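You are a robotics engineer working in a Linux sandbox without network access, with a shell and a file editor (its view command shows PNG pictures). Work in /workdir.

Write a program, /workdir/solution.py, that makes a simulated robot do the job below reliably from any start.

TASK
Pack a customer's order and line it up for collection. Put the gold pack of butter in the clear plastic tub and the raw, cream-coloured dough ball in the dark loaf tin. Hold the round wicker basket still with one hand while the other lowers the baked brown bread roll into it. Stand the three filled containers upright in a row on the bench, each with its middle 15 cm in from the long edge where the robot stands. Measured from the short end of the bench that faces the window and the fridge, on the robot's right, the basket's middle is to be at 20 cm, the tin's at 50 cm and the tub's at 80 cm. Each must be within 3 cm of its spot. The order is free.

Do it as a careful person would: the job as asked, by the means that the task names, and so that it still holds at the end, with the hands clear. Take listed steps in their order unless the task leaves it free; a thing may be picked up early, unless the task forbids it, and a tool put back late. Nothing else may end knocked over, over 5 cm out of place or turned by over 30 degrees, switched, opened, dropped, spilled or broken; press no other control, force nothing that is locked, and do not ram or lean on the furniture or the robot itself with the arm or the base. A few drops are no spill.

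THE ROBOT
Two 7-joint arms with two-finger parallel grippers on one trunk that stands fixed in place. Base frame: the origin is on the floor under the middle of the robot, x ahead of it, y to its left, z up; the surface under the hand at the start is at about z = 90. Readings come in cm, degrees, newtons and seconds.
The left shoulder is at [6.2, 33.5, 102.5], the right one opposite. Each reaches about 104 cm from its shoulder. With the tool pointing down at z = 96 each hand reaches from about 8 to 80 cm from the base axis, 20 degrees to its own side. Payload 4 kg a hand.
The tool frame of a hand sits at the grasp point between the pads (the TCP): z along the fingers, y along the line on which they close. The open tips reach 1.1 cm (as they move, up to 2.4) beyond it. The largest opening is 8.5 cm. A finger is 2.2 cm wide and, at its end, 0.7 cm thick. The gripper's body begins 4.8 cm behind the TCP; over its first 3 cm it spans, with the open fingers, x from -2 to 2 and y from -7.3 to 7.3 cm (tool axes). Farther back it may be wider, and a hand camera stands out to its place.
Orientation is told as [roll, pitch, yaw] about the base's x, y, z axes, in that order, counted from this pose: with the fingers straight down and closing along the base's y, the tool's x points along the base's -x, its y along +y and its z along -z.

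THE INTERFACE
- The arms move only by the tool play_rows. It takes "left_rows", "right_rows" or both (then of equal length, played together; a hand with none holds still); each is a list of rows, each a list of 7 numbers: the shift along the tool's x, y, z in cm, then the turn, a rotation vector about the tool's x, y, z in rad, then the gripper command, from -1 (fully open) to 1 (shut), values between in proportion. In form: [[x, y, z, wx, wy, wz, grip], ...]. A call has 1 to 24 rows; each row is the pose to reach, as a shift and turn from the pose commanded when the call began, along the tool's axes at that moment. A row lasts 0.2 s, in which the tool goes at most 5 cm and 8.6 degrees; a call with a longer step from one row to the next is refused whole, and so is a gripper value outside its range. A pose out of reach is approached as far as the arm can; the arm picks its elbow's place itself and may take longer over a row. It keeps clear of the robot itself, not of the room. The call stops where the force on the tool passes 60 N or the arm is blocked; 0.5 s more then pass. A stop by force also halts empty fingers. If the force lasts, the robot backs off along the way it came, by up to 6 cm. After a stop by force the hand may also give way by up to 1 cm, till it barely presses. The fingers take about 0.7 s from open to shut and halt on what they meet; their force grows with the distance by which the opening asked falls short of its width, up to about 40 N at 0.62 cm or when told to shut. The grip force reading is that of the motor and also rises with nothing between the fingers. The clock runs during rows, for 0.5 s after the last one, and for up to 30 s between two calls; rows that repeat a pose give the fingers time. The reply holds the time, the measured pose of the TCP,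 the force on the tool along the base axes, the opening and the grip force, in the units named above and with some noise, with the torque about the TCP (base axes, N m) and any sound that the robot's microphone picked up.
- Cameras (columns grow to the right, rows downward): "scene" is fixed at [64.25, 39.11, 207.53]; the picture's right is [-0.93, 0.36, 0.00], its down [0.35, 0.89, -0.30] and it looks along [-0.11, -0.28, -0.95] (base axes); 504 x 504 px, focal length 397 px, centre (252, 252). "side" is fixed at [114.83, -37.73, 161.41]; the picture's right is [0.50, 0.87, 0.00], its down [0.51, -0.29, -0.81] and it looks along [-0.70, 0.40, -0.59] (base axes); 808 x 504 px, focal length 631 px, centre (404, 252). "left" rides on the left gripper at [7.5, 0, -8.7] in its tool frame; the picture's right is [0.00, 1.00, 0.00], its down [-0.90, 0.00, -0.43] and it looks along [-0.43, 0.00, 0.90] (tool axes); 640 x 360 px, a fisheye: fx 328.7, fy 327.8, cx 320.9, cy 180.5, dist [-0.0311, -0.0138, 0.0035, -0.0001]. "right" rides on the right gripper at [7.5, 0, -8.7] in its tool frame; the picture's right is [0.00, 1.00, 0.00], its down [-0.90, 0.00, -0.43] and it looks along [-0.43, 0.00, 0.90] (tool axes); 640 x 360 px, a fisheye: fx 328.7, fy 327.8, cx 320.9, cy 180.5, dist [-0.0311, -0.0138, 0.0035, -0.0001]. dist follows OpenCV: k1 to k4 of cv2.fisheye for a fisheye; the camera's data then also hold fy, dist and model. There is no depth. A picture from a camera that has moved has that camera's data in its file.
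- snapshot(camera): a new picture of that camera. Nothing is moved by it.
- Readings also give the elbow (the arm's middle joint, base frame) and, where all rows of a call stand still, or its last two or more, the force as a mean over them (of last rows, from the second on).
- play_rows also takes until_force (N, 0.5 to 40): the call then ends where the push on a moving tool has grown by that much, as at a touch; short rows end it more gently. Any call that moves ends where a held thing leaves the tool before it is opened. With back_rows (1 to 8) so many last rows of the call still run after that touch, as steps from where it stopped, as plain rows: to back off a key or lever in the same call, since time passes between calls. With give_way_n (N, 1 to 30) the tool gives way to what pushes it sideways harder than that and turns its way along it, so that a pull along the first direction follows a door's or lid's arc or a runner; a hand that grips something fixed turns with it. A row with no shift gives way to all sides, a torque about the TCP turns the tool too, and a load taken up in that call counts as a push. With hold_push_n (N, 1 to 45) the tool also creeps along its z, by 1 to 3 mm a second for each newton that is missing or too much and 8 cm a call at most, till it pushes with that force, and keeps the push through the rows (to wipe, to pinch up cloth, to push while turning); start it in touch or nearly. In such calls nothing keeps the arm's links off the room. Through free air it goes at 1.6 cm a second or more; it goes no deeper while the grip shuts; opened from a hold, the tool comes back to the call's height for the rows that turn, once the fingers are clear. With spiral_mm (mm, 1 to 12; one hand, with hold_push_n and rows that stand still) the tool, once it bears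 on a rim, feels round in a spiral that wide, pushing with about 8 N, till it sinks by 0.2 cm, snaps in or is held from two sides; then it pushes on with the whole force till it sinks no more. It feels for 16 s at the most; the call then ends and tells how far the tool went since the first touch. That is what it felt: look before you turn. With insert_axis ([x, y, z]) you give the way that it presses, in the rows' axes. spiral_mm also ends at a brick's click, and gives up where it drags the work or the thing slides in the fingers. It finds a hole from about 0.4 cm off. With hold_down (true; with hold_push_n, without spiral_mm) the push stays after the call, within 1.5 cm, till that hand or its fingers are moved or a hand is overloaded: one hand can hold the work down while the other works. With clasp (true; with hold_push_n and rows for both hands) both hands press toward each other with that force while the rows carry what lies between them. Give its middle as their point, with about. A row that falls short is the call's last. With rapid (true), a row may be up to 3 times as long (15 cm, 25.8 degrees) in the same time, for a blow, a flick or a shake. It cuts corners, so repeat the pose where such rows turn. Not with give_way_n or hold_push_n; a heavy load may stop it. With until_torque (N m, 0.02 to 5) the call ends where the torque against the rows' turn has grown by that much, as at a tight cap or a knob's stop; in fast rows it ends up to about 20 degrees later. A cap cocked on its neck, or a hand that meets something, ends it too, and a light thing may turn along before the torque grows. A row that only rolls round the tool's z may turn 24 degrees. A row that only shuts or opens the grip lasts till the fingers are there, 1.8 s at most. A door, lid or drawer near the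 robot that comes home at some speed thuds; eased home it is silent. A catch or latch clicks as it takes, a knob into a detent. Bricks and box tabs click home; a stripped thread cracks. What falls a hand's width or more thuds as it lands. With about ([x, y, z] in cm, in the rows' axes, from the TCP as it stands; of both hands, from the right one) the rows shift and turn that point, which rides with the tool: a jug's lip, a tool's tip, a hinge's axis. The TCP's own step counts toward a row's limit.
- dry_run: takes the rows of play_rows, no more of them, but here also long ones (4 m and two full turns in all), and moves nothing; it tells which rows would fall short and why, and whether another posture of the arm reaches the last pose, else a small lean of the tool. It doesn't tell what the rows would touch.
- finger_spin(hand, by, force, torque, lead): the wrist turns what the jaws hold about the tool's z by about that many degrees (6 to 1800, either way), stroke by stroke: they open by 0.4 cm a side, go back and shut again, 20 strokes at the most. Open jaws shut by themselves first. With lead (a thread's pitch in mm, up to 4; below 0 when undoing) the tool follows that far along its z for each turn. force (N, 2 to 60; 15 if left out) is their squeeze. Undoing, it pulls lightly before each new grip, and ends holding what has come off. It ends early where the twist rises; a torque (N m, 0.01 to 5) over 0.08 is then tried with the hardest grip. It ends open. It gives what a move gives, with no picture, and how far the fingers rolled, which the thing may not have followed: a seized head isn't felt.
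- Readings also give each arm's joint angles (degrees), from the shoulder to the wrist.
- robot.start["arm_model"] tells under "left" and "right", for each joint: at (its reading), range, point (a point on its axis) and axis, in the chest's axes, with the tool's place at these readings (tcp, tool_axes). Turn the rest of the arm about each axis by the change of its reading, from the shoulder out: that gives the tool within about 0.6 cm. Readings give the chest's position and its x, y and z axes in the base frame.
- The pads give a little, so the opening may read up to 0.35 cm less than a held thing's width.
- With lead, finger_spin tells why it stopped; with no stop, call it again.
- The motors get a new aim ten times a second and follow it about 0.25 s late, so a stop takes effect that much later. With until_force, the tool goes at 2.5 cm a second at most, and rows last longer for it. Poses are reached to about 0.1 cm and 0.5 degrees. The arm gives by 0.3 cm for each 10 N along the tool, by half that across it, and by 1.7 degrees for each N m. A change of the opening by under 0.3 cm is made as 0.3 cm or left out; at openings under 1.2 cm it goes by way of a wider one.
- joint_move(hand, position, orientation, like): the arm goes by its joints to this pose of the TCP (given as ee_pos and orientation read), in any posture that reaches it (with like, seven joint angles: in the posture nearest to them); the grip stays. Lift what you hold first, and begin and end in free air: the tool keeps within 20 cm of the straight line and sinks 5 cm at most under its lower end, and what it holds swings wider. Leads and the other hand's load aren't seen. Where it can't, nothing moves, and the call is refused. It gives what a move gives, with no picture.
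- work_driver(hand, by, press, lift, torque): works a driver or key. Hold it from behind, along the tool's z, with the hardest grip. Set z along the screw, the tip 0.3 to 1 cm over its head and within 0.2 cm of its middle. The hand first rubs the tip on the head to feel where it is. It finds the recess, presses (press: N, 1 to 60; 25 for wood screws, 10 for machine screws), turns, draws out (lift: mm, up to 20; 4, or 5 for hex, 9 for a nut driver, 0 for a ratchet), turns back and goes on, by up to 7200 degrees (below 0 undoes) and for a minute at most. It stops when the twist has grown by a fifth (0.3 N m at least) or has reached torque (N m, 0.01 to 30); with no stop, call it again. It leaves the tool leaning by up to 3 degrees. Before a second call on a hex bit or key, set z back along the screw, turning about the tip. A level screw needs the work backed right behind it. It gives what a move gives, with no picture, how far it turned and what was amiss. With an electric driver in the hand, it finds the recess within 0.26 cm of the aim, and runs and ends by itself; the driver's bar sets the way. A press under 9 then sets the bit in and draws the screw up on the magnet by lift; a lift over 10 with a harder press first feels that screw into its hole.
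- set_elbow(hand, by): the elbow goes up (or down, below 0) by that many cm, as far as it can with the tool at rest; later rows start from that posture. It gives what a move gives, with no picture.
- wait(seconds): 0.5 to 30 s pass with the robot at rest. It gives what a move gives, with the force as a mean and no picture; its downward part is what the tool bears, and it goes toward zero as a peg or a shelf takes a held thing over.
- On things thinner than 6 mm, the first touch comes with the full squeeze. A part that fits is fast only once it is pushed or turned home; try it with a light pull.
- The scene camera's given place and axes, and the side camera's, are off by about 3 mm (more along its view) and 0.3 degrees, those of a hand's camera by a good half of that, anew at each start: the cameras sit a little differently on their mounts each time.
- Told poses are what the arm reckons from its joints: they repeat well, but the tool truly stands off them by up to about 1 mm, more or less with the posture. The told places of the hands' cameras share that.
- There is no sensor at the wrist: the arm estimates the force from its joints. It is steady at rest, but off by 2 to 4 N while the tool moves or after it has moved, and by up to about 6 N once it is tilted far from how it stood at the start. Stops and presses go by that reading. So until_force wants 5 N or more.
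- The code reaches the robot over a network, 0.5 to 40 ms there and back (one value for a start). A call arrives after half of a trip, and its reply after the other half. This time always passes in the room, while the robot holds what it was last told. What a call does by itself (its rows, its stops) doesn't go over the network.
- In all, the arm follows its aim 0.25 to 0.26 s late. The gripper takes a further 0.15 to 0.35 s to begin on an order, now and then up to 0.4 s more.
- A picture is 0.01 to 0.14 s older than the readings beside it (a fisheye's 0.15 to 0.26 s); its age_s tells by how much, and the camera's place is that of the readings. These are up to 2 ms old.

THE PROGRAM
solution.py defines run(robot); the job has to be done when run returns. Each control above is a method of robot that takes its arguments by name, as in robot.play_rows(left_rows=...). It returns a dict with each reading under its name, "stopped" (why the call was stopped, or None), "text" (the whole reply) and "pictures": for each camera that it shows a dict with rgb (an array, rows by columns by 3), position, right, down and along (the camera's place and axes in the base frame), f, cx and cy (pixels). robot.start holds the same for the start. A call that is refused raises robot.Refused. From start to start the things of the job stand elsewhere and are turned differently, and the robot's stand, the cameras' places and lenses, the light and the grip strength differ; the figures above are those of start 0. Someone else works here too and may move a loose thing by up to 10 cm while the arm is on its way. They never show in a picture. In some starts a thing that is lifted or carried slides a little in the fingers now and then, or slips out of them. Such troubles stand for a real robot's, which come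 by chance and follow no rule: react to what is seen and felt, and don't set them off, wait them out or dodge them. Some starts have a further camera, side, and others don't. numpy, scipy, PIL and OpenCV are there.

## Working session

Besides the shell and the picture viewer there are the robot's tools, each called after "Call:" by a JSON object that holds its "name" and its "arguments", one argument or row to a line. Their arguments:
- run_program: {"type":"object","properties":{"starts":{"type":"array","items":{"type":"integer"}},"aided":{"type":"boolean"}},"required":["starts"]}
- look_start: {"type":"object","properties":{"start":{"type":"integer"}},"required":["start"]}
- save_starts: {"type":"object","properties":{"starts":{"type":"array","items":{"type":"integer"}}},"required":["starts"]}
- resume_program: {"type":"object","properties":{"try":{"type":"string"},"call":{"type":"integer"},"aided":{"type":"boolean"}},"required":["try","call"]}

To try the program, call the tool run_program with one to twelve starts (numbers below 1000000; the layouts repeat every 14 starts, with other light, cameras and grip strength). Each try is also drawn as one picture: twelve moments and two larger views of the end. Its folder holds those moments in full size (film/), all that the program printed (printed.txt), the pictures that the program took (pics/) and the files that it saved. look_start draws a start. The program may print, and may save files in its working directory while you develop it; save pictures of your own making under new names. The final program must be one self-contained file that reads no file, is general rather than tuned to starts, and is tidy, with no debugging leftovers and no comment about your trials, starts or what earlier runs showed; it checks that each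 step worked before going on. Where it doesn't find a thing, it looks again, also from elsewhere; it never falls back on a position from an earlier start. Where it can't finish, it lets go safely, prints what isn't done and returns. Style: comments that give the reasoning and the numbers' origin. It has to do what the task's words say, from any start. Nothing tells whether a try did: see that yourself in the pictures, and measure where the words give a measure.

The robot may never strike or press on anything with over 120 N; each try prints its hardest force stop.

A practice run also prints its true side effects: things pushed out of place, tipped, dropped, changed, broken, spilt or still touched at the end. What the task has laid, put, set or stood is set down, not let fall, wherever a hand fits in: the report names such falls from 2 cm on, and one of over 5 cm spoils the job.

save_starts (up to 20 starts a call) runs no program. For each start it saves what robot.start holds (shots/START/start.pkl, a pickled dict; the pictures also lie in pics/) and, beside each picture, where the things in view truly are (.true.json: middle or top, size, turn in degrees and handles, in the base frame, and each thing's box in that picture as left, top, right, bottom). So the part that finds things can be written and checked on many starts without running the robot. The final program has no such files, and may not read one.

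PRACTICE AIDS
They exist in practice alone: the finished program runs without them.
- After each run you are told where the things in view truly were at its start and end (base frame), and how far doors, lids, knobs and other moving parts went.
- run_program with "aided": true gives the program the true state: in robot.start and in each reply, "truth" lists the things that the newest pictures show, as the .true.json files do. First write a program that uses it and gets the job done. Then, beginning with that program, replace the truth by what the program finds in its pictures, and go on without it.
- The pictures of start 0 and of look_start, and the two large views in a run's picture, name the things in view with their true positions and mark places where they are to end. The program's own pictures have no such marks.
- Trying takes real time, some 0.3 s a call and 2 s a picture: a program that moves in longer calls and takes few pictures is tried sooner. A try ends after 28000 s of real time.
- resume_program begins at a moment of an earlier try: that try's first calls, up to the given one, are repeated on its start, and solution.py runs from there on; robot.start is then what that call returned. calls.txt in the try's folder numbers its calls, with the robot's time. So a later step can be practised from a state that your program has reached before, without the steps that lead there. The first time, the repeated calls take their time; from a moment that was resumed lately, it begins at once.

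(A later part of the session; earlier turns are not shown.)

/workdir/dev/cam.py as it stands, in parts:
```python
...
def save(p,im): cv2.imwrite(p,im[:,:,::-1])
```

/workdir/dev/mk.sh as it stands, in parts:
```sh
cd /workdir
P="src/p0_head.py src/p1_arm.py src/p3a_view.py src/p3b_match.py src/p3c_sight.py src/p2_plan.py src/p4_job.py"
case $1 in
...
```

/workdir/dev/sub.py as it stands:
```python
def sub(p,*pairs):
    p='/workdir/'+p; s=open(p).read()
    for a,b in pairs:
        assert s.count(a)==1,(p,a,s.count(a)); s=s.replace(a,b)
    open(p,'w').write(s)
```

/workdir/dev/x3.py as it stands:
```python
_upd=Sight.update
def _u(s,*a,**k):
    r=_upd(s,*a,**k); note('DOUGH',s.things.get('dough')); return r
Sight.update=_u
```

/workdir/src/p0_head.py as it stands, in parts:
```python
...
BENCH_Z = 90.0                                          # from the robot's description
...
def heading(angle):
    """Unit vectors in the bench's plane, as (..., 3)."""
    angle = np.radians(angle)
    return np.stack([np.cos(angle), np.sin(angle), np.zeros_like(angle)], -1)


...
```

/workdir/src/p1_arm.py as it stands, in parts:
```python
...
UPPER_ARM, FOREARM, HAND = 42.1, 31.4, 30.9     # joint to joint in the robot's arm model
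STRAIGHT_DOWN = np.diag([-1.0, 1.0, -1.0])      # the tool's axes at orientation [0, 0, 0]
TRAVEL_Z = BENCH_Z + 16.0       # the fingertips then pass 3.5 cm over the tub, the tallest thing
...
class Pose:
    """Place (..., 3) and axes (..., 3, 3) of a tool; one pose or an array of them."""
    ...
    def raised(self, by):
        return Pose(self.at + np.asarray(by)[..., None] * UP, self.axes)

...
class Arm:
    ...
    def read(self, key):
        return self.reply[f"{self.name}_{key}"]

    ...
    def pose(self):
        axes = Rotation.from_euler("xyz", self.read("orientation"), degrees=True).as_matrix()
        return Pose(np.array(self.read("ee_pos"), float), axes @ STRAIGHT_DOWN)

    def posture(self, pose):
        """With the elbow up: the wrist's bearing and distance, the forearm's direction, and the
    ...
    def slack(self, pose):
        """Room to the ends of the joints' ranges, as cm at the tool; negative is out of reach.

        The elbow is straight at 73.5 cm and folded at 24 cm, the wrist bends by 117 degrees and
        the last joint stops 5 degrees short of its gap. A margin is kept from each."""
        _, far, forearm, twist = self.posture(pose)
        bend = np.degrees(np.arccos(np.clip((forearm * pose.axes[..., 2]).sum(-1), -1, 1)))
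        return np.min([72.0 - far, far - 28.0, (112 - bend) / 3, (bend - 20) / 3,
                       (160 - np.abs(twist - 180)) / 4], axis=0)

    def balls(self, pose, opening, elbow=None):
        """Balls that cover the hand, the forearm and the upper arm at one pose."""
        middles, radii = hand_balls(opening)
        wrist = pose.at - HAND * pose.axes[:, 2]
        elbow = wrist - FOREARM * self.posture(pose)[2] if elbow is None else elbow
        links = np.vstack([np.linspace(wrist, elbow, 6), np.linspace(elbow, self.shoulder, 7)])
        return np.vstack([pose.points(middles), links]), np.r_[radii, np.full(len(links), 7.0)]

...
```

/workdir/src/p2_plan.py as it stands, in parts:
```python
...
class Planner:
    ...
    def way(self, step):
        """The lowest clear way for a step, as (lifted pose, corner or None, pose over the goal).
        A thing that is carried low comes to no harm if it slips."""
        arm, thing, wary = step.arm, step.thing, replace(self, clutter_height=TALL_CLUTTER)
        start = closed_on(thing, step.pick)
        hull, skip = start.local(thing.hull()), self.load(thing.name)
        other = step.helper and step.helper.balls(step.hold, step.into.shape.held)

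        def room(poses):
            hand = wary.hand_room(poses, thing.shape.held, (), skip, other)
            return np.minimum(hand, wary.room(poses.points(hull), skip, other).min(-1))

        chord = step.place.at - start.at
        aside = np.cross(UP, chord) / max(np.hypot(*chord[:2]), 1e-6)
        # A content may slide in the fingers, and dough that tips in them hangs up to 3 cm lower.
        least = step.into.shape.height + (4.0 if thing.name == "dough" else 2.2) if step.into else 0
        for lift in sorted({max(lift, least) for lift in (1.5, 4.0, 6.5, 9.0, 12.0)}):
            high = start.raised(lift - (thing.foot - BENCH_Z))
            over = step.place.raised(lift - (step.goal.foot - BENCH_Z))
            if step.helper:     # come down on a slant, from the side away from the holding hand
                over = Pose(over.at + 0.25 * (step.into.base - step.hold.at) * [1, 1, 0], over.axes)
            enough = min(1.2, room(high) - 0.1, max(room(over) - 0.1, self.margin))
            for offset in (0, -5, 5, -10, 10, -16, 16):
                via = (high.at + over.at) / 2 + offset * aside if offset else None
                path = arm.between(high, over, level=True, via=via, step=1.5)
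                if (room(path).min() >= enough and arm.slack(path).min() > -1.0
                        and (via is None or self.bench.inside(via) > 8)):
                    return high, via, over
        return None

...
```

Call:
{"name": "run_program", "arguments": {
  "starts": [1,11,26,35,2,5,9,13]
}}

```text
start 1: the program ran to its end; ended at 487 s after 338 calls; force stops 0; side effects: none; picture: runs/048_start1/film.png
truly, at the start (base frame, cm): butter pack middle [42.6, 50.6, 92.0], turned 84.0 degrees; dough tub middle [62.5, 22.4, 95.0], turned 106.0 degrees; bench top top [91.0, 43.0, 90.0], turned 180.0 degrees; dough ball middle [73.2, -17.9, 92.1]; loaf tin middle [46.9, -9.8, 93.5], turned 180.0 degrees; proving basket middle [55.3, -33.4, 93.2], turned 91.0 degrees; bread roll middle [36.6, -34.2, 92.3]; bowl scraper middle [45.0, 39.7, 90.2], turned 180.0 degrees
truly, at the end (base frame, cm): butter pack middle [40.4, 19.1, 92.4], turned 0.0 degrees; dough tub middle [40.1, 19.2, 95.0], turned 90.0 degrees; bench top top [91.0, 43.0, 90.0], turned 180.0 degrees; dough ball middle [39.5, -11.0, 93.2]; loaf tin middle [39.8, -11.1, 93.5], turned -180.0 degrees; proving basket middle [40.1, -40.8, 93.2], turned 97.0 degrees; bread roll middle [40.3, -41.3, 92.9]; bowl scraper middle [45.0, 39.7, 90.2], turned 180.0 degrees
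forced drop of dough at 0.5
Trying anew: forced.
forced drop of dough at 0.1
Trying anew: forced.

start 11: the program ran to its end; ended at 519 s after 333 calls; force stops 0; side effects: none; picture: runs/048_start11/film.png
truly, at the start (base frame, cm): butter pack middle [30.8, 17.4, 92.0], turned 68.0 degrees; dough tub middle [66.3, 30.5, 95.0], turned 130.0 degrees; bench top top [91.0, 48.0, 90.0], turned 180.0 degrees; dough ball middle [73.2, -12.9, 92.1]; loaf tin middle [51.0, -6.4, 93.5], turned 180.0 degrees; proving basket middle [54.9, -27.9, 93.2], turned 107.0 degrees; bread roll middle [32.2, -26.2, 92.3]
truly, at the end (base frame, cm): butter pack middle [39.8, 24.3, 92.4], turned -3.0 degrees; dough tub middle [39.8, 24.3, 95.0], turned 90.0 degrees; bench top top [91.0, 48.0, 90.0], turned 180.0 degrees; dough ball middle [39.9, -5.8, 93.0]; loaf tin middle [40.0, -5.8, 93.5], turned 180.0 degrees; proving basket middle [40.2, -36.1, 93.2], turned 105.0 degrees; bread roll middle [40.6, -36.1, 92.9]; bowl scraper middle [45.0, 44.7, 90.2], turned 180.0 degrees
Trying anew: there is no room to take the dough as planned.
forced drop of dough at -0.1
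Trying anew: forced.

start 26: the program ran to its end; ended at 406 s after 279 calls; force stops 0; side effects: none; picture: runs/048_start26/film.png
truly, at the start (base frame, cm): butter pack middle [33.4, 25.2, 92.0], turned -99.0 degrees; dough tub middle [62.0, 27.0, 95.0], turned 180.0 degrees; dough ball middle [73.2, -7.9, 92.1]; loaf tin middle [46.2, 4.3, 93.5], turned 180.0 degrees; proving basket middle [55.2, -28.8, 93.2], turned 86.0 degrees; bread roll middle [49.5, -8.8, 92.3]
truly, at the end (base frame, cm): butter pack middle [39.7, 29.4, 92.4], turned -89.0 degrees; dough tub middle [39.7, 29.4, 95.0], turned 180.0 degrees; bench top top [91.0, 53.0, 90.0], turned 180.0 degrees; dough ball middle [39.9, -0.3, 93.0]; loaf tin middle [40.1, -0.4, 93.5], turned -180.0 degrees; proving basket middle [39.9, -30.5, 93.2], turned 87.0 degrees; bread roll middle [39.8, -30.7, 92.9]; bowl scraper middle [45.0, 49.7, 90.2], turned 180.0 degrees
forced drop of dough at -0.3
Trying anew: forced.

start 35: the program ran to its end; ended at 547 s after 374 calls; force stops 0; side effects: none; picture: runs/048_start35/film.png
truly, at the start (base frame, cm): butter pack middle [55.4, 11.1, 92.0], turned 161.0 degrees; dough tub middle [72.0, 17.0, 95.0], turned 180.0 degrees; bench top top [101.0, 43.0, 90.0], turned 180.0 degrees; dough ball middle [83.2, -17.9, 92.1]; loaf tin middle [57.9, -13.4, 93.5], turned 180.0 degrees; proving basket middle [67.4, -44.3, 93.2], turned 22.0 degrees; bread roll middle [41.3, -28.2, 92.3]
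truly, at the end (base frame, cm): butter pack middle [50.4, 19.6, 92.4], turned 89.0 degrees; dough tub middle [50.2, 19.4, 95.0], turned 179.0 degrees; bench top top [101.0, 43.0, 90.0], turned 180.0 degrees; dough ball middle [50.0, -11.0, 93.2]; loaf tin middle [50.1, -10.9, 93.5], turned 180.0 degrees; proving basket middle [50.8, -41.7, 93.2], turned 10.0 degrees; bread roll middle [49.2, -41.3, 93.0]; bowl scraper middle [55.0, 39.7, 90.2], turned 180.0 degrees
forced drop of dough at -0.4
Trying anew: forced.
forced drop of dough at 0.3
Trying anew: forced.

start 2: the program ran to its end; ended at 491 s after 343 calls; force stops 0; side effects: none; picture: runs/048_start2/film.png
truly, at the start (base frame, cm): butter pack middle [53.2, 34.6, 92.0], turned -170.0 degrees; dough tub middle [65.3, 16.6, 95.0], turned 78.0 degrees; dough ball middle [83.2, -12.9, 92.1]; loaf tin middle [57.0, -2.0, 93.5], turned 180.0 degrees; proving basket middle [60.9, -30.7, 93.2], turned -166.0 degrees; bread roll middle [42.1, -31.1, 92.3]
truly, at the end (base frame, cm): butter pack middle [49.5, 23.9, 92.4], turned -179.0 degrees; dough tub middle [49.5, 24.0, 95.0], turned 90.0 degrees; dough ball middle [50.2, -5.9, 93.3]; loaf tin middle [50.1, -6.1, 93.5], turned -180.0 degrees; proving basket middle [49.5, -35.9, 93.2], turned -170.0 degrees; bread roll middle [49.5, -36.1, 92.9]; bowl scraper middle [55.0, 44.7, 90.2], turned 180.0 degrees
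forced drop of dough at -0.2
Trying anew: forced.
forced drop of dough at 0.1
Trying anew: forced.

start 5: the program ran to its end; ended at 399 s after 282 calls; force stops 0; side effects: none; picture: runs/048_start5/film.png
truly, at the start (base frame, cm): butter pack middle [46.0, 49.4, 92.0], turned -6.0 degrees; dough tub middle [70.4, 24.5, 95.0], turned 67.0 degrees; dough ball middle [83.2, -17.9, 92.1]; loaf tin middle [53.7, -0.3, 93.5], turned 180.0 degrees; proving basket middle [62.3, -31.4, 93.2], turned -164.0 degrees; bread roll middle [40.0, -46.6, 92.3]
truly, at the end (base frame, cm): butter pack middle [50.0, 19.8, 92.4], turned 2.0 degrees; dough tub middle [50.0, 20.0, 95.0], turned 91.0 degrees; dough ball middle [50.0, -10.5, 93.0]; loaf tin middle [50.2, -10.4, 93.5], turned -180.0 degrees; proving basket middle [49.8, -40.3, 93.2], turned -163.0 degrees; bread roll middle [49.5, -40.8, 92.9]; bowl scraper middle [55.0, 39.7, 90.2], turned 180.0 degrees
truly, parts that move: kitchen scale tare button slides from 0 (shut) to 2 (open) mm: -0 at the start, -0 to -0 on the way, -0 at the end
Trying anew: the right hand doesn't get to its pose.

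start 9: the program ran to its end; ended at 466 s after 300 calls; force stops 0; side effects: none; picture: runs/048_start9/film.png
truly, at the start (base frame, cm): butter pack middle [63.5, 41.4, 92.0], turned 144.0 degrees; dough tub middle [67.2, 23.1, 95.0], turned -99.0 degrees; bench top top [96.0, 43.0, 90.0], turned 180.0 degrees; dough ball middle [78.2, -17.9, 92.1]; loaf tin middle [56.8, -7.2, 93.5], turned 180.0 degrees; proving basket middle [61.1, -28.1, 93.2], turned 90.0 degrees; bread roll middle [40.3, -32.3, 92.3]; bowl scraper middle [50.0, 39.7, 90.2], turned 180.0 degrees; ramekin middle [63.0, 64.0, 92.3], turned 180.0 degrees; kitchen scale tare button middle [58.9, 79.5, 91.9], slid to -0.0 (shut 0.0, open 0.2)
truly, at the end (base frame, cm): butter pack middle [45.1, 18.7, 92.4], turned -180.0 degrees; dough tub middle [45.0, 18.6, 95.0], turned -90.0 degrees; bench top top [96.0, 43.0, 90.0], turned 180.0 degrees; dough ball middle [50.3, -11.1, 93.1]; loaf tin middle [45.1, -11.1, 93.5], turned 180.0 degrees; proving basket middle [45.0, -41.1, 93.2], turned 92.0 degrees; bread roll middle [45.1, -41.2, 92.9]; bowl scraper middle [50.0, 39.7, 90.2], turned 180.0 degrees
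truly, parts that move: kitchen scale tare button slides from 0 (shut) to 2 (open) mm: -0 at the start, -0 to -0 on the way, -0 at the end
Trying anew: the basket stands otherwise than was planned for.
forced drop of dough at 0.9
Trying anew: forced.

start 13: the program ran to its end; ended at 444 s after 305 calls; force stops 0; side effects: none; picture: runs/048_start13/film.png
truly, at the start (base frame, cm): butter pack middle [51.9, 28.0, 92.0], turned 113.0 degrees; dough tub middle [67.0, 22.0, 95.0], turned 180.0 degrees; dough ball middle [78.2, -12.9, 92.1]; loaf tin middle [57.1, -17.8, 93.5], turned 180.0 degrees; proving basket middle [60.0, -37.7, 93.2], turned 88.0 degrees; bread roll middle [38.4, -37.3, 92.3]
truly, at the end (base frame, cm): butter pack middle [45.0, 24.0, 92.4], turned 91.0 degrees; dough tub middle [44.9, 24.0, 95.0], turned 180.0 degrees; dough ball middle [48.4, -4.8, 93.1]; loaf tin middle [45.0, -5.7, 93.5], turned -180.0 degrees; proving basket middle [44.7, -36.1, 93.2], turned 88.0 degrees; bread roll middle [44.6, -35.9, 92.9]; bowl scraper middle [50.0, 44.7, 90.2], turned 180.0 degrees
forced drop of dough at 0.5
Trying anew: forced.
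forced drop of dough at 0.5
Trying anew: forced.
```

```bash
cd /workdir; for s in 5 35 2 1; do echo == $s; awk '/STEP/{on=($0~/dough>tin/)} on && (/until_force/ || /forced/ || /Trying/ || /STEP/ || (/^  \./ && $0 !~ /o 8\.[45]/))' runs/048_start$s/log.txt | sed 's/F \[[^]]*\]//' | cut -c1-170; done; grep -h "STEP.*dough>tin" runs/048_*/log.txt; python3 - <<'EOF'
from PIL import Image
import glob
S=Image.new('RGB',(4*400,2*400))
for i,s in enumerate((1,11,26,35,2,5,9,13)):
    im=Image.open(f'/workdir/runs/048_start{s}/film.png').convert('RGB').crop((120,600,520,1000)); S.paste(im,((i%4)*400,(i//4)*400))
S.save('/workdir/tmp/a.png')
EOF
```

```text
== 5
STEP r dough>tin (84 -18 y-214 l32)>(50 -11 y-90 l32) m2.6
  . 209.9 r 7 [83.6, -17.94, 92.01]  o 8.49 0.3 J [25, 66, 20, 27, 10, 72, -61] {'until_force': 6.0}  
  . 211.6 r 6 [83.3, -17.68, 92.7]  o 6.12 4.7 J [26, 65, 20, 27, 10, 72, -61]   
  . 213.8 r 6 [83.21, -17.65, 92.85]  o 5.25 5.0 J [26, 65, 20, 27, 10, 72, -61]   
  . 215.9 r 8 [83.05, -17.63, 100.34]  o 5.19 3.1 J [22, 70, 22, 2, 7, 91, -57]   
  . 217.0 r 3 [82.94, -17.74, 101.45]  o 5.19 3.0 J [22, 69, 22, 2, 6, 92, -56]   
  . 217.7 r 2 [82.89, -17.8, 101.85]  o 5.19 2.5 J [22, 69, 22, 1, 6, 92, -56]   
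  . 218.8 r 2 [82.75, -17.81, 102.7]  o 5.19 2.7 J [22, 68, 22, 1, 6, 93, -55]   
  . 219.5 r 1 [82.67, -17.86, 103.11]  o 5.19 2.4 J [22, 68, 22, 1, 6, 93, -55]   
  . 220.3 r 1 [82.67, -17.86, 103.13]  o 5.19 2.3 J [22, 68, 22, 1, 6, 93, -55]   
  . 221.0 r 1 [82.62, -17.9, 103.3]  o 5.16 2.5 J [22, 68, 22, 1, 6, 93, -55]   
  . 221.7 r 1 [82.62, -17.9, 103.27]  o 5.16 2.5 J [22, 68, 22, 1, 6, 93, -55]   
  . 226.3 r 12 [82.63, -17.83, 93.34]  o 5.19 2.7 J [27, 62, 22, 34, 9, 68, -62] {'until_force': 6.0}  
Trying anew: the right hand doesn't get to its pose.
STEP r dough>tin (83 -18 y-206 l32)>(50 -11 y-89 l32) m2.5
  . 261.8 r 7 [83.14, -18.04, 92.04]  o 8.49 0.1 J [34, 60, 44, 48, -22, 54, -31] {'until_force': 6.0}  
  . 263.6 r 6 [82.75, -17.91, 92.72]  o 6.03 1.8 J [34, 60, 44, 49, -22, 54, -31]   
  . 265.7 r 6 [82.67, -17.85, 92.88]  o 4.95 4.1 J [34, 59, 45, 49, -22, 54, -31]   
  . 267.8 r 8 [82.66, -18.0, 103.83]  o 4.89 2.8 J [30, 56, 44, 33, -20, 71, -32]   
  . 271.8 r 17 [50.07, -10.8, 103.9]  o 4.89 2.4 J [6, 21, -2, 91, -34, 67, 96]   
  . 273.9 r 1 [50.1, -10.79, 103.78]  o 4.89 2.6 J [6, 22, -2, 90, -34, 68, 96]   
  . 278.4 r 11 [50.05, -10.66, 93.91]  o 4.92 3.2 J [5, 28, -3, 100, -39, 54, 106] {'until_force': 6.0}  
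== 35
STEP r dough>tin (83 -18 y-203 l24)>(50 -11 y-90 l24) m3.9
  . 202.3 r 7 [83.26, -18.06, 91.83]  o 8.53 0.1 J [24, 63, 29, 32, -12, 68, -34] {'until_force': 6.0}  
  . 204.5 r 6 [83.01, -17.93, 92.6]  o 6.11 4.5 J [24, 62, 29, 33, -12, 68, -35]   
  . 206.6 r 6 [82.91, -17.95, 92.76]  o 5.33 5.5 J [24, 62, 29, 33, -12, 68, -34]   
  . 208.8 r 5 [82.88, -17.92, 99.67]  o 5.28 0.7 J [21, 63, 28, 17, -12, 82, -35]   
forced drop of dough at -0.4
  . 211.5 r 8 [82.97, -17.9, 99.61]  o 7.57 0.1 J [20, 63, 28, 16, -12, 83, -35]   
  . 213.7 r 6 [82.96, -17.91, 99.63]  o 5.25 0.0 J [20, 63, 28, 16, -12, 83, -35]   
  . 216.8 r 6 [82.96, -17.91, 99.63]  o 4.76 0.0 J [20, 63, 28, 16, -12, 83, -35]   
Trying anew: forced.
STEP r dough>tin (83 -18 y-215 l32)>(50 -11 y-90 l32) m2.2
  . 250.8 r 7 [83.28, -18.29, 91.88]  o 8.53 0.2 J [33, 68, 54, 31, -25, 71, -51] {'until_force': 6.0}  
  . 252.5 r 6 [82.94, -18.03, 92.64]  o 6.08 1.1 J [33, 68, 54, 32, -24, 71, -51]   
  . 254.9 r 6 [82.88, -17.97, 92.76]  o 5.28 2.3 J [33, 67, 54, 32, -24, 71, -51]   
  . 257.0 r 6 [82.9, -17.96, 92.81]  o 4.97 3.9 J [33, 67, 54, 32, -24, 71, -51]   
  . 259.2 r 8 [82.74, -18.01, 101.79]  o 4.91 2.6 J [23, 68, 55, 2, -27, 93, -55]   
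  . 260.3 r 2 [82.65, -17.99, 102.69]  o 4.91 3.1 J [22, 68, 55, 1, -27, 94, -54]   
  . 261.1 r 1 [82.59, -18.05, 103.11]  o 4.91 2.6 J [22, 68, 55, 1, -27, 94, -54]   
  . 263.2 r 5 [74.2, -16.12, 103.76]  o 4.91 2.3 J [42, 40, 46, 68, -24, 51, -7]   
forced drop of dough at 0.3
  . 265.9 r 8 [74.25, -16.21, 103.86]  o 7.2 0.1 J [41, 40, 44, 68, -23, 50, -7]   
  . 268.2 r 6 [74.21, -16.15, 103.8]  o 4.81 0.1 J [42, 40, 44, 68, -23, 50, -8]   
  . 271.3 r 6 [74.21, -16.15, 103.8]  o 4.32 0.2 J [42, 40, 44, 68, -23, 50, -8]   
Trying anew: forced.
STEP r dough>tin (75 -16 y-181 l16)>(50 -11 y-90 l16) m6.6
  . 344.1 r 7 [74.44, -16.32, 91.85]  o 8.53 0.0 J [35, 55, 51, 57, -41, 67, 3] {'until_force': 6.0}  
  . 345.8 r 6 [74.31, -16.23, 92.62]  o 6.03 0.0 J [35, 55, 51, 57, -40, 68, 3]   
  . 348.4 r 6 [74.21, -16.27, 92.76]  o 5.25 1.4 J [35, 55, 51, 57, -40, 68, 3]   
  . 351.0 r 6 [74.21, -16.27, 92.84]  o 4.91 1.7 J [35, 54, 51, 57, -40, 68, 3]   
  . 352.9 r 6 [74.2, -16.24, 92.93]  o 4.55 3.5 J [35, 54, 51, 57, -40, 68, 3]   
  . 355.8 r 8 [74.21, -16.35, 103.75]  o 4.52 2.7 J [31, 51, 51, 40, -37, 84, -2]   
  . 359.3 r 14 [50.07, -11.04, 103.68]  o 4.52 2.1 J [37, 23, 31, 84, -28, 75, 88]   
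  . 361.3 r 1 [50.11, -11.19, 103.75]  o 4.52 3.3 J [37, 23, 31, 84, -28, 75, 88]   
  . 365.8 r 11 [50.05, -11.14, 93.92]  o 4.55 3.8 J [35, 28, 27, 95, -32, 61, 95] {'until_force': 6.0}  
== 2
STEP r dough>tin (83 -13 y-207 l32)>(50 -7 y-90 l32) m3.0
  . 199.7 r 7 [83.12, -13.01, 92.09]  o 8.51 0.2 J [31, 63, 29, 37, -2, 61, -48] {'until_force': 6.0}  
  . 202.0 r 6 [82.74, -12.85, 92.75]  o 6.08 2.2 J [32, 62, 29, 38, -2, 61, -48]   
  . 204.1 r 6 [82.64, -12.79, 92.96]  o 5.27 5.2 J [32, 61, 29, 38, -2, 61, -49]   
  . 206.3 r 6 [82.68, -12.85, 101.57]  o 5.17 2.1 J [29, 61, 28, 21, -2, 77, -46]   
forced drop of dough at -0.2
  . 209.0 r 8 [82.68, -12.78, 101.63]  o 7.56 0.0 J [29, 61, 28, 22, -2, 76, -46]   
  . 211.3 r 6 [82.65, -12.77, 101.56]  o 5.24 0.1 J [29, 61, 28, 22, -2, 76, -46]   
  . 214.4 r 6 [82.65, -12.77, 101.56]  o 4.75 0.0 J [29, 61, 28, 22, -2, 76, -46]   
Trying anew: forced.
STEP l dough>tin (84 -13 y139 l48)>(50 -6 y90 l40) m-1.4
  . 246.3 l 7 [83.77, -13.39, 92.01]  o 8.48 0.2 J [29, 64, 10, 41, -41, 33, 42] {'until_force': 6.0}  
  . 248.0 l 6 [83.34, -13.0, 92.58]  o 6.05 1.6 J [29, 63, 9, 43, -41, 33, 43]   
  . 250.1 l 6 [83.27, -12.92, 92.69]  o 5.08 4.3 J [29, 63, 9, 43, -41, 33, 43]   
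  . 252.2 l 8 [83.26, -12.97, 103.63]  o 5.04 3.2 J [30, 60, 18, 28, -39, 50, 32]   
  . 252.9 l 1 [80.87, -12.48, 103.84]  o 5.0 2.6 J [30, 56, 15, 38, -40, 47, 38]   
forced drop of dough at 0.1
  . 255.0 l 8 [82.27, -11.08, 103.75]  o 7.33 0.1 J [19, 72, 14, 2, -48, 72, 36]   
  . 257.1 l 6 [82.27, -11.08, 103.75]  o 5.2 0.2 J [19, 72, 14, 2, -48, 72, 36]   
  . 260.0 l 6 [82.27, -11.08, 103.75]  o 4.72 0.1 J [19, 72, 14, 2, -48, 72, 36]   
Trying anew: forced.
STEP l dough>tin (82 -14 y314 l48)>(50 -6 y270 l40) m-2.4
  . 343.6 l 7 [81.63, -13.18, 92.03]  o 8.51 0.1 J [35, 61, 21, 50, -55, 31, -131] {'until_force': 6.0}  
  . 345.4 l 6 [81.26, -12.8, 92.63]  o 5.99 0.1 J [35, 60, 21, 51, -55, 32, -132]   
  . 347.6 l 6 [81.16, -12.7, 92.69]  o 5.17 3.1 J [35, 60, 21, 52, -55, 32, -131]   
  . 349.8 l 8 [81.06, -12.63, 103.72]  o 5.11 1.5 J [36, 55, 28, 41, -49, 46, -143]   
  . 352.9 l 13 [50.13, -5.8, 103.63]  o 5.11 2.5 J [28, 27, 8, 88, -48, 59, -88]   
  . 354.9 l 1 [50.17, -5.69, 103.76]  o 5.11 1.2 J [28, 27, 8, 86, -48, 60, -89]   
  . 359.3 l 11 [50.12, -5.68, 93.98]  o 5.11 3.4 J [25, 34, 4, 95, -56, 50, -75] {'until_force': 6.0}  
== 1
STEP r dough>tin (73 -18 y-211 l24)>(40 -11 y-270 l24) m5.1
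  . 221.8 r 7 [73.46, -18.07, 91.94]  o 8.51 0.2 J [18, 50, -8, 58, 30, 64, -72] {'until_force': 6.0}  
  . 223.5 r 6 [73.24, -17.89, 92.68]  o 6.14 4.5 J [18, 49, -8, 58, 30, 64, -72]   
  . 225.4 r 6 [73.2, -17.84, 92.86]  o 5.31 5.6 J [18, 49, -8, 58, 30, 64, -72]   
  . 227.5 r 8 [73.05, -17.67, 103.81]  o 5.25 2.5 J [19, 46, -8, 43, 27, 80, -64]   
  . 229.4 r 7 [56.55, -14.23, 103.8]  o 5.25 2.1 J [32, 33, -4, 67, 26, 84, -103]   
forced drop of dough at 0.5
  . 232.5 r 8 [56.58, -14.19, 103.77]  o 7.52 0.2 J [32, 33, -3, 67, 26, 84, -103]   
  . 234.6 r 6 [56.59, -14.19, 103.78]  o 5.25 0.0 J [32, 33, -3, 67, 26, 84, -103]   
  . 237.7 r 6 [56.59, -14.19, 103.78]  o 4.74 0.1 J [32, 33, -3, 67, 26, 84, -103]   
Trying anew: forced.
STEP r dough>tin (57 -15 y-39 l8)>(40 -11 y-90 l8) m3.6
  . 270.4 r 7 [56.91, -14.61, 91.76]  o 8.51 0.0 J [1, 45, -31, 70, 15, 74, 116] {'until_force': 6.0}  
  . 272.1 r 6 [57.07, -14.66, 92.53]  o 6.11 3.1 J [1, 44, -31, 69, 14, 75, 116]   
  . 274.2 r 6 [57.08, -14.69, 92.71]  o 5.25 4.2 J [1, 44, -31, 69, 15, 76, 116]   
  . 276.5 r 8 [57.13, -14.56, 103.75]  o 5.18 2.7 J [3, 41, -32, 55, 13, 93, 117]   
  . 277.2 r 1 [54.9, -14.32, 103.66]  o 5.18 2.5 J [2, 37, -31, 62, 10, 89, 110]   
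forced drop of dough at 0.1
  . 279.8 r 8 [54.95, -14.28, 103.71]  o 7.49 0.0 J [7, 35, -20, 62, 4, 88, 114]   
  . 282.1 r 6 [54.95, -14.28, 103.71]  o 5.18 0.1 J [7, 35, -20, 62, 4, 88, 114]   
  . 285.3 r 6 [54.94, -14.28, 103.71]  o 4.67 0.0 J [7, 35, -20, 62, 4, 88, 114]   
Trying anew: forced.
STEP r dough>tin (65 -13 y-116 l16)>(40 -11 y-90 l16) m7.3
  . 355.3 r 7 [65.0, -13.18, 91.92]  o 8.48 0.0 J [1, 43, -22, 72, 4, 56, 45] {'until_force': 6.0}  
  . 357.0 r 6 [64.87, -13.38, 92.66]  o 6.02 0.0 J [1, 43, -22, 72, 4, 57, 45]   
  . 359.1 r 6 [64.84, -13.39, 92.81]  o 5.12 4.2 J [1, 42, -22, 71, 4, 57, 45]   
  . 361.3 r 8 [64.84, -13.48, 103.77]  o 5.06 1.8 J [2, 38, -23, 58, 3, 74, 44]   
  . 364.1 r 11 [39.69, -11.59, 103.9]  o 5.06 2.3 J [-10, 12, -36, 100, -8, 64, 68]   
  . 366.1 r 1 [39.63, -11.34, 103.74]  o 5.06 1.9 J [-9, 12, -36, 100, -8, 64, 67]   
  . 370.6 r 11 [39.59, -11.36, 93.9]  o 5.09 2.3 J [-6, 19, -35, 111, -5, 46, 66] {'until_force': 6.0}  
STEP r dough>tin (73 -18 y-211 l24)>(40 -11 y-270 l24) m5.1
STEP r dough>tin (57 -15 y-39 l8)>(40 -11 y-90 l8) m3.6
STEP r dough>tin (65 -13 y-116 l16)>(40 -11 y-90 l16) m7.3
STEP r dough>tin (73 -13 y-215 l24)>(40 -5 y-270 l24) m3.1
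STEP r dough>tin (73 -13 y-215 l24)>(40 -5 y-270 l24) m4.9
STEP r dough>tin (73 -13 y-212 l16)>(40 -6 y-270 l16) m4.9
STEP r dough>tin (79 -13 y-216 l32)>(45 -6 y-90 l32) m3.3
STEP r dough>tin (63 -10 y-163 l8)>(45 -6 y-90 l8) m4.6
STEP r dough>tin (83 -13 y-207 l32)>(50 -7 y-90 l32) m3.0
STEP l dough>tin (84 -13 y139 l48)>(50 -6 y90 l40) m-1.4
STEP l dough>tin (82 -14 y314 l48)>(50 -6 y270 l40) m-2.4
STEP l dough>tin (73 -8 y145 l24)>(40 0 y90 l24) m5.5
STEP l dough>tin (73 -8 y145 l24)>(40 0 y90 l24) m6.0
STEP r dough>tin (83 -18 y-203 l24)>(50 -11 y-90 l24) m3.9
STEP r dough>tin (83 -18 y-215 l32)>(50 -11 y-90 l32) m2.2
STEP r dough>tin (75 -16 y-181 l16)>(50 -11 y-90 l16) m6.6
STEP r dough>tin (84 -18 y-214 l32)>(50 -11 y-90 l32) m2.6
STEP r dough>tin (83 -18 y-206 l32)>(50 -11 y-89 l32) m2.5
STEP r dough>tin (79 -18 y-202 l24)>(45 -11 y-270 l24) m4.5
```

```bash
cd /workdir; python3 - <<'EOF'
exec(open('dev/sub.py').read())
sub('src/p1_arm.py',
('''    def balls(self, pose, opening, elbow=None):
''','''    def within_reach(self, pose):
        """The pose, drawn in if the arm would be too straight; it rises by some 25 degrees then."""
        bearing, far, _, _ = self.posture(pose)
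        return Pose(pose.at - max(0, far - REACH) / np.cos(np.radians(25)) * heading(bearing), pose.axes)

    def balls(self, pose, opening, elbow=None):
'''),
('''        return np.min([72.0 - far, far - 28.0,''','''        return np.min([REACH - far, far - 28.0,'''),
('''STRAIGHT_DOWN = np.diag(''','''REACH = UPPER_ARM + FOREARM - 1.5               # from shoulder to wrist with the elbow still bent
STRAIGHT_DOWN = np.diag('''))
sub('src/p2_plan.py',
('''            high = start.raised(lift - (thing.foot - BENCH_Z))
''','''            high = arm.within_reach(start.raised(lift - (thing.foot - BENCH_Z)))
'''))
EOF
sh dev/mk.sh dev dev/x3.py; awk 'length>105' src/*.py; diff -r tmp/src_d src
```

```text
1651 solution.py
diff -r tmp/src_d/p0_head.py src/p0_head.py
68c68,69
<     # These squeezes stay under the 7 N that dent soft food. Dough yields, so it needs more.
---
>     # These squeezes stay under the 7 N that dent soft food. Dough yields until it is held with only
>     # 2 N; in a looser grip it would creep out of the fingers.
71c72
<     "dough": Shape((4.7, 4.2), 4.2, 4.8, WIDEST, 6.0, WIDEST, dome=2.5),
---
>     "dough": Shape((4.7, 4.2), 4.2, 4.8, WIDEST, 5.2, WIDEST, dome=2.5),
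73c74
<     "dough, squeezed": Shape((5.1, 3.5), 3.5, 5.0, WIDEST, 5.5, WIDEST, dome=2.5),
---
>     "dough, squeezed": Shape((5.3, 3.2), 3.2, 5.2, WIDEST, 5.2, WIDEST, dome=2.5),
139,142c140
<         if self.half:   # 1.2 cm under its width holds it with 2 N; more would make it too long
<             squeeze = min(shape.squeeze, 2 * self.half[1] - 1.2)
<             return replace(shape, half=self.half, corner=self.half[1], squeeze=squeeze)
<         return shape
---
>         return replace(shape, half=self.half, corner=self.half[1]) if self.half else shape
diff -r tmp/src_d/p1_arm.py src/p1_arm.py
5a6
> REACH = UPPER_ARM + FOREARM - 1.5               # from shoulder to wrist with the elbow still bent
119c120
<         return np.min([72.0 - far, far - 28.0, (112 - bend) / 3, (bend - 20) / 3,
---
>         return np.min([REACH - far, far - 28.0, (112 - bend) / 3, (bend - 20) / 3,
121a123,127
>     def within_reach(self, pose):
>         """The pose, drawn in if the arm would be too straight; it rises by some 25 degrees then."""
>         bearing, far, _, _ = self.posture(pose)
>         return Pose(pose.at - max(0, far - REACH) / np.cos(np.radians(25)) * heading(bearing), pose.axes)
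> 
205d210
<         return self.read("opening")
diff -r tmp/src_d/p2_plan.py src/p2_plan.py
152c152,153
<         least = step.into.shape.height + 2.2 if step.into else 0    # it may slide in the fingers
---
>         # A content may slide in the fingers, and dough that tips in them hangs up to 3 cm lower.
>         least = step.into.shape.height + (4.0 if thing.name == "dough" else 2.2) if step.into else 0
154c155
<             high = start.raised(lift - (thing.foot - BENCH_Z))
---
>             high = arm.within_reach(start.raised(lift - (thing.foot - BENCH_Z)))
diff -r tmp/src_d/p4_job.py src/p4_job.py
60a61,72
>     def close_on(self, arm, thing):
>         squeeze = thing.shape.squeeze
>         if thing.name != "dough":
>             arm.grip(squeeze, keep_tips=thing.name in SOFT)
>             return
>         # Pressed in two goes, dough yields before the force passes 6 N. If it has been pressed
>         # before, it takes more of them until it resists; 1.2 cm more and it still fits the tin.
>         for more in (-0.8, 0, 0.4, 0.8, 1.2):
>             arm.grip(squeeze - more, keep_tips=True)
>             if more >= 0 and arm.read("finger_force") > 3:
>                 return
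> 
66c78,79
<         opening = arm.grip(shape.squeeze, keep_tips=soft)
---
>         self.close_on(arm, thing)
>         opening = arm.read("opening")
102,103c115,117
<         # A thing that has slid in the fingers stands early, a container's rim by up to 3.5 cm.
<         if self.set_down(arm, thing, step.place) > (3.5 if thing.name in CONTENT else 2.0):
---
>         # A thing that has slid in the fingers stands early; a container or dough that has also
>         # tipped, by up to 3.5 cm.
>         if self.set_down(arm, thing, step.place) > (3.5 if thing.name in (*CONTENT, "dough") else 2.0):
```

Call:
{"name": "run_program", "arguments": {
  "starts": [5,35,2,19,162,149,154,161]
}}

```text
start 5: the program ran to its end; ended at 348 s after 248 calls; force stops 0; side effects: none; picture: runs/049_start5/film.png
truly, at the start (base frame, cm): butter pack middle [46.0, 49.4, 92.0], turned -6.0 degrees; dough tub middle [70.4, 24.5, 95.0], turned 67.0 degrees; dough ball middle [83.2, -17.9, 92.1]; loaf tin middle [53.7, -0.3, 93.5], turned 180.0 degrees; proving basket middle [62.3, -31.4, 93.2], turned -164.0 degrees; bread roll middle [40.0, -46.6, 92.3]
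truly, at the end (base frame, cm): butter pack middle [49.9, 19.8, 92.4], turned 2.0 degrees; dough tub middle [49.8, 19.9, 95.0], turned 90.0 degrees; dough ball middle [50.0, -10.7, 92.9]; loaf tin middle [50.3, -10.5, 93.5], turned -180.0 degrees; proving basket middle [49.8, -40.4, 93.2], turned -163.0 degrees; bread roll middle [49.5, -40.8, 92.9]; bowl scraper middle [55.0, 39.7, 90.2], turned 180.0 degrees
truly, parts that move: kitchen scale tare button slides from 0 (shut) to 2 (open) mm: -0 at the start, -0 to -0 on the way, -0 at the end

start 35: the program ran to its end; ended at 414 s after 301 calls; force stops 0; side effects: none; picture: runs/049_start35/film.png
truly, at the start (base frame, cm): butter pack middle [55.4, 11.1, 92.0], turned 161.0 degrees; dough tub middle [72.0, 17.0, 95.0], turned 180.0 degrees; bench top top [101.0, 43.0, 90.0], turned 180.0 degrees; dough ball middle [83.2, -17.9, 92.1]; loaf tin middle [57.9, -13.4, 93.5], turned 180.0 degrees; proving basket middle [67.4, -44.3, 93.2], turned 22.0 degrees; bread roll middle [41.3, -28.2, 92.3]
truly, at the end (base frame, cm): butter pack middle [50.3, 19.2, 92.4], turned 90.0 degrees; dough tub middle [50.2, 19.3, 95.0], turned 180.0 degrees; bench top top [101.0, 43.0, 90.0], turned 180.0 degrees; dough ball middle [50.0, -10.9, 92.9]; loaf tin middle [50.2, -10.9, 93.5], turned 180.0 degrees; proving basket middle [50.4, -41.7, 93.2], turned 10.0 degrees; bread roll middle [49.0, -41.6, 93.0]; bowl scraper middle [55.0, 39.7, 90.2], turned 180.0 degrees
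Trying anew: stopped in row 9 (left hand): the held thing left the tool; the commanded pose is now the measured one.

start 2: the program ran to its end; ended at 332 s after 247 calls; force stops 0; side effects: none; picture: runs/049_start2/film.png
truly, at the start (base frame, cm): butter pack middle [53.2, 34.6, 92.0], turned -170.0 degrees; dough tub middle [65.3, 16.6, 95.0], turned 78.0 degrees; dough ball middle [83.2, -12.9, 92.1]; loaf tin middle [57.0, -2.0, 93.5], turned 180.0 degrees; proving basket middle [60.9, -30.7, 93.2], turned -166.0 degrees; bread roll middle [42.1, -31.1, 92.3]
truly, at the end (base frame, cm): butter pack middle [50.0, 24.0, 92.4], turned -179.0 degrees; dough tub middle [49.9, 24.0, 95.0], turned 90.0 degrees; dough ball middle [50.1, -6.1, 92.9]; loaf tin middle [50.2, -6.1, 93.5], turned 180.0 degrees; proving basket middle [49.3, -35.9, 93.2], turned -169.0 degrees; bread roll middle [49.3, -35.9, 92.9]; bowl scraper middle [55.0, 44.7, 90.2], turned 180.0 degrees

start 19: the program ran to its end; ended at 342 s after 249 calls; force stops 0; side effects: none; picture: runs/049_start19/film.png
truly, at the start (base frame, cm): butter pack middle [46.0, 49.4, 92.0], turned -6.0 degrees; dough tub middle [70.4, 24.5, 95.0], turned 67.0 degrees; bench top top [101.0, 43.0, 90.0], turned 180.0 degrees; dough ball middle [83.2, -17.9, 92.1]; loaf tin middle [53.7, -0.3, 93.5], turned 180.0 degrees; proving basket middle [62.3, -31.4, 93.2], turned -164.0 degrees; bread roll middle [40.0, -46.6, 92.3]
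truly, at the end (base frame, cm): butter pack middle [50.2, 19.6, 92.4], turned 1.0 degrees; dough tub middle [50.2, 19.6, 95.0], turned 90.0 degrees; bench top top [101.0, 43.0, 90.0], turned 180.0 degrees; dough ball middle [50.3, -9.8, 92.9]; loaf tin middle [50.4, -9.9, 93.5], turned -180.0 degrees; proving basket middle [49.4, -40.5, 93.2], turned -166.0 degrees; bread roll middle [49.2, -40.5, 92.9]; bowl scraper middle [55.0, 39.7, 90.2], turned 180.0 degrees
truly, parts that move: kitchen scale tare button slides from 0 (shut) to 2 (open) mm: -0 at the start, -0 to -0 on the way, -0 at the end

start 162: the program ran to its end; ended at 469 s after 331 calls; force stops 0; side effects: none; picture: runs/049_start162/film.png
truly, at the start (base frame, cm): butter pack middle [64.1, 34.6, 92.0], turned 179.0 degrees; dough tub middle [62.0, 22.0, 95.0], turned 180.0 degrees; dough ball middle [73.2, -12.9, 92.1]; loaf tin middle [44.7, 0.8, 93.5], turned 180.0 degrees; proving basket middle [55.2, -18.0, 93.2], turned -165.0 degrees; bread roll middle [37.0, -24.6, 92.3]; bowl scraper middle [45.0, 44.7, 90.2], turned 180.0 degrees
truly, at the end (base frame, cm): butter pack middle [39.7, 24.1, 92.4], turned -94.0 degrees; dough tub middle [39.8, 24.1, 95.0], turned -180.0 degrees; bench top top [91.0, 48.0, 90.0], turned 180.0 degrees; dough ball middle [40.4, -5.3, 92.8]; loaf tin middle [40.1, -5.5, 93.5], turned -180.0 degrees; proving basket middle [40.0, -35.3, 93.2], turned -156.0 degrees; bread roll middle [40.2, -35.9, 92.9]; bowl scraper middle [45.0, 44.7, 90.2], turned 180.0 degrees
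Trying anew: stopped in row 9 (left hand): the held thing left the tool; the commanded pose is now the measured one.
Trying anew: stopped in row 9 (left hand): the held thing left the tool; the commanded pose is now the measured one.

start 149: the program ran to its end; ended at 392 s after 274 calls; force stops 0; side effects: none; picture: runs/049_start149/film.png
truly, at the start (base frame, cm): butter pack middle [63.5, 41.4, 92.0], turned 144.0 degrees; dough tub middle [67.2, 23.1, 95.0], turned -99.0 degrees; bench top top [96.0, 43.0, 90.0], turned 180.0 degrees; dough ball middle [78.2, -17.9, 92.1]; loaf tin middle [56.8, -7.2, 93.5], turned 180.0 degrees; proving basket middle [61.1, -28.1, 93.2], turned 90.0 degrees; bread roll middle [40.3, -32.3, 92.3]; bowl scraper middle [50.0, 39.7, 90.2], turned 180.0 degrees; ramekin middle [63.0, 64.0, 92.3], turned 180.0 degrees; kitchen scale tare button middle [58.9, 79.5, 91.9], slid to -0.0 (shut 0.0, open 0.2)
truly, at the end (base frame, cm): butter pack middle [45.4, 19.6, 92.4], turned 179.0 degrees; dough tub middle [45.3, 19.6, 95.0], turned -91.0 degrees; bench top top [96.0, 43.0, 90.0], turned 180.0 degrees; dough ball middle [44.8, -10.5, 92.8]; loaf tin middle [44.9, -10.6, 93.5], turned 179.0 degrees; proving basket middle [44.9, -41.1, 93.2], turned 85.0 degrees; bread roll middle [45.3, -41.3, 92.9]; bowl scraper middle [50.0, 39.7, 90.2], turned 180.0 degrees
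truly, parts that move: kitchen scale tare button slides from 0 (shut) to 2 (open) mm: -0 at the start, -0 to -0 on the way, -0 at the end
Trying anew: stopped in row 5 (left hand): the held thing left the tool; the commanded pose is now the measured one.

start 154: the program ran to its end; ended at 336 s after 246 calls; force stops 0; side effects: none; picture: runs/049_start154/film.png
truly, at the start (base frame, cm): butter pack middle [47.1, 59.6, 92.0], turned 167.0 degrees; dough tub middle [63.3, 31.8, 95.0], turned -91.0 degrees; bench top top [91.0, 53.0, 90.0], turned 180.0 degrees; dough ball middle [73.2, -7.9, 92.1]; loaf tin middle [52.5, -2.7, 93.5], turned 180.0 degrees; proving basket middle [57.0, -23.0, 93.2], turned 180.0 degrees; bread roll middle [39.7, -31.1, 92.3]
truly, at the end (base frame, cm): butter pack middle [40.4, 29.5, 92.4], turned 176.0 degrees; dough tub middle [40.2, 29.5, 95.0], turned -90.0 degrees; bench top top [91.0, 53.0, 90.0], turned 180.0 degrees; dough ball middle [40.6, -0.3, 92.8]; loaf tin middle [40.4, -0.4, 93.5], turned 180.0 degrees; proving basket middle [39.9, -31.0, 93.2], turned 174.0 degrees; bread roll middle [40.2, -30.9, 92.9]; bowl scraper middle [45.0, 49.7, 90.2], turned 180.0 degrees
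truly, parts that move: kitchen scale tare button slides from 0 (shut) to 2 (open) mm: -0 at the start, -0 to -0 on the way, -0 at the end

start 161: the program ran to its end; ended at 410 s after 296 calls; force stops 0; side effects: none; picture: runs/049_start161/film.png
truly, at the start (base frame, cm): butter pack middle [55.4, 11.1, 92.0], turned 161.0 degrees; dough tub middle [72.0, 17.0, 95.0], turned 180.0 degrees; bench top top [101.0, 43.0, 90.0], turned 180.0 degrees; dough ball middle [83.2, -17.9, 92.1]; loaf tin middle [57.9, -13.4, 93.5], turned 180.0 degrees; proving basket middle [67.4, -44.3, 93.2], turned 22.0 degrees; bread roll middle [41.3, -28.2, 92.3]
truly, at the end (base frame, cm): butter pack middle [49.8, 19.1, 92.4], turned 92.0 degrees; dough tub middle [49.9, 19.2, 95.0], turned 180.0 degrees; bench top top [101.0, 43.0, 90.0], turned 180.0 degrees; dough ball middle [50.1, -10.3, 92.9]; loaf tin middle [50.3, -10.3, 93.5], turned -180.0 degrees; proving basket middle [49.5, -41.2, 93.2], turned 21.0 degrees; bread roll middle [49.2, -40.3, 92.9]; bowl scraper middle [55.0, 39.7, 90.2], turned 180.0 degrees
Trying anew: the basket stands otherwise than was planned for.
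```

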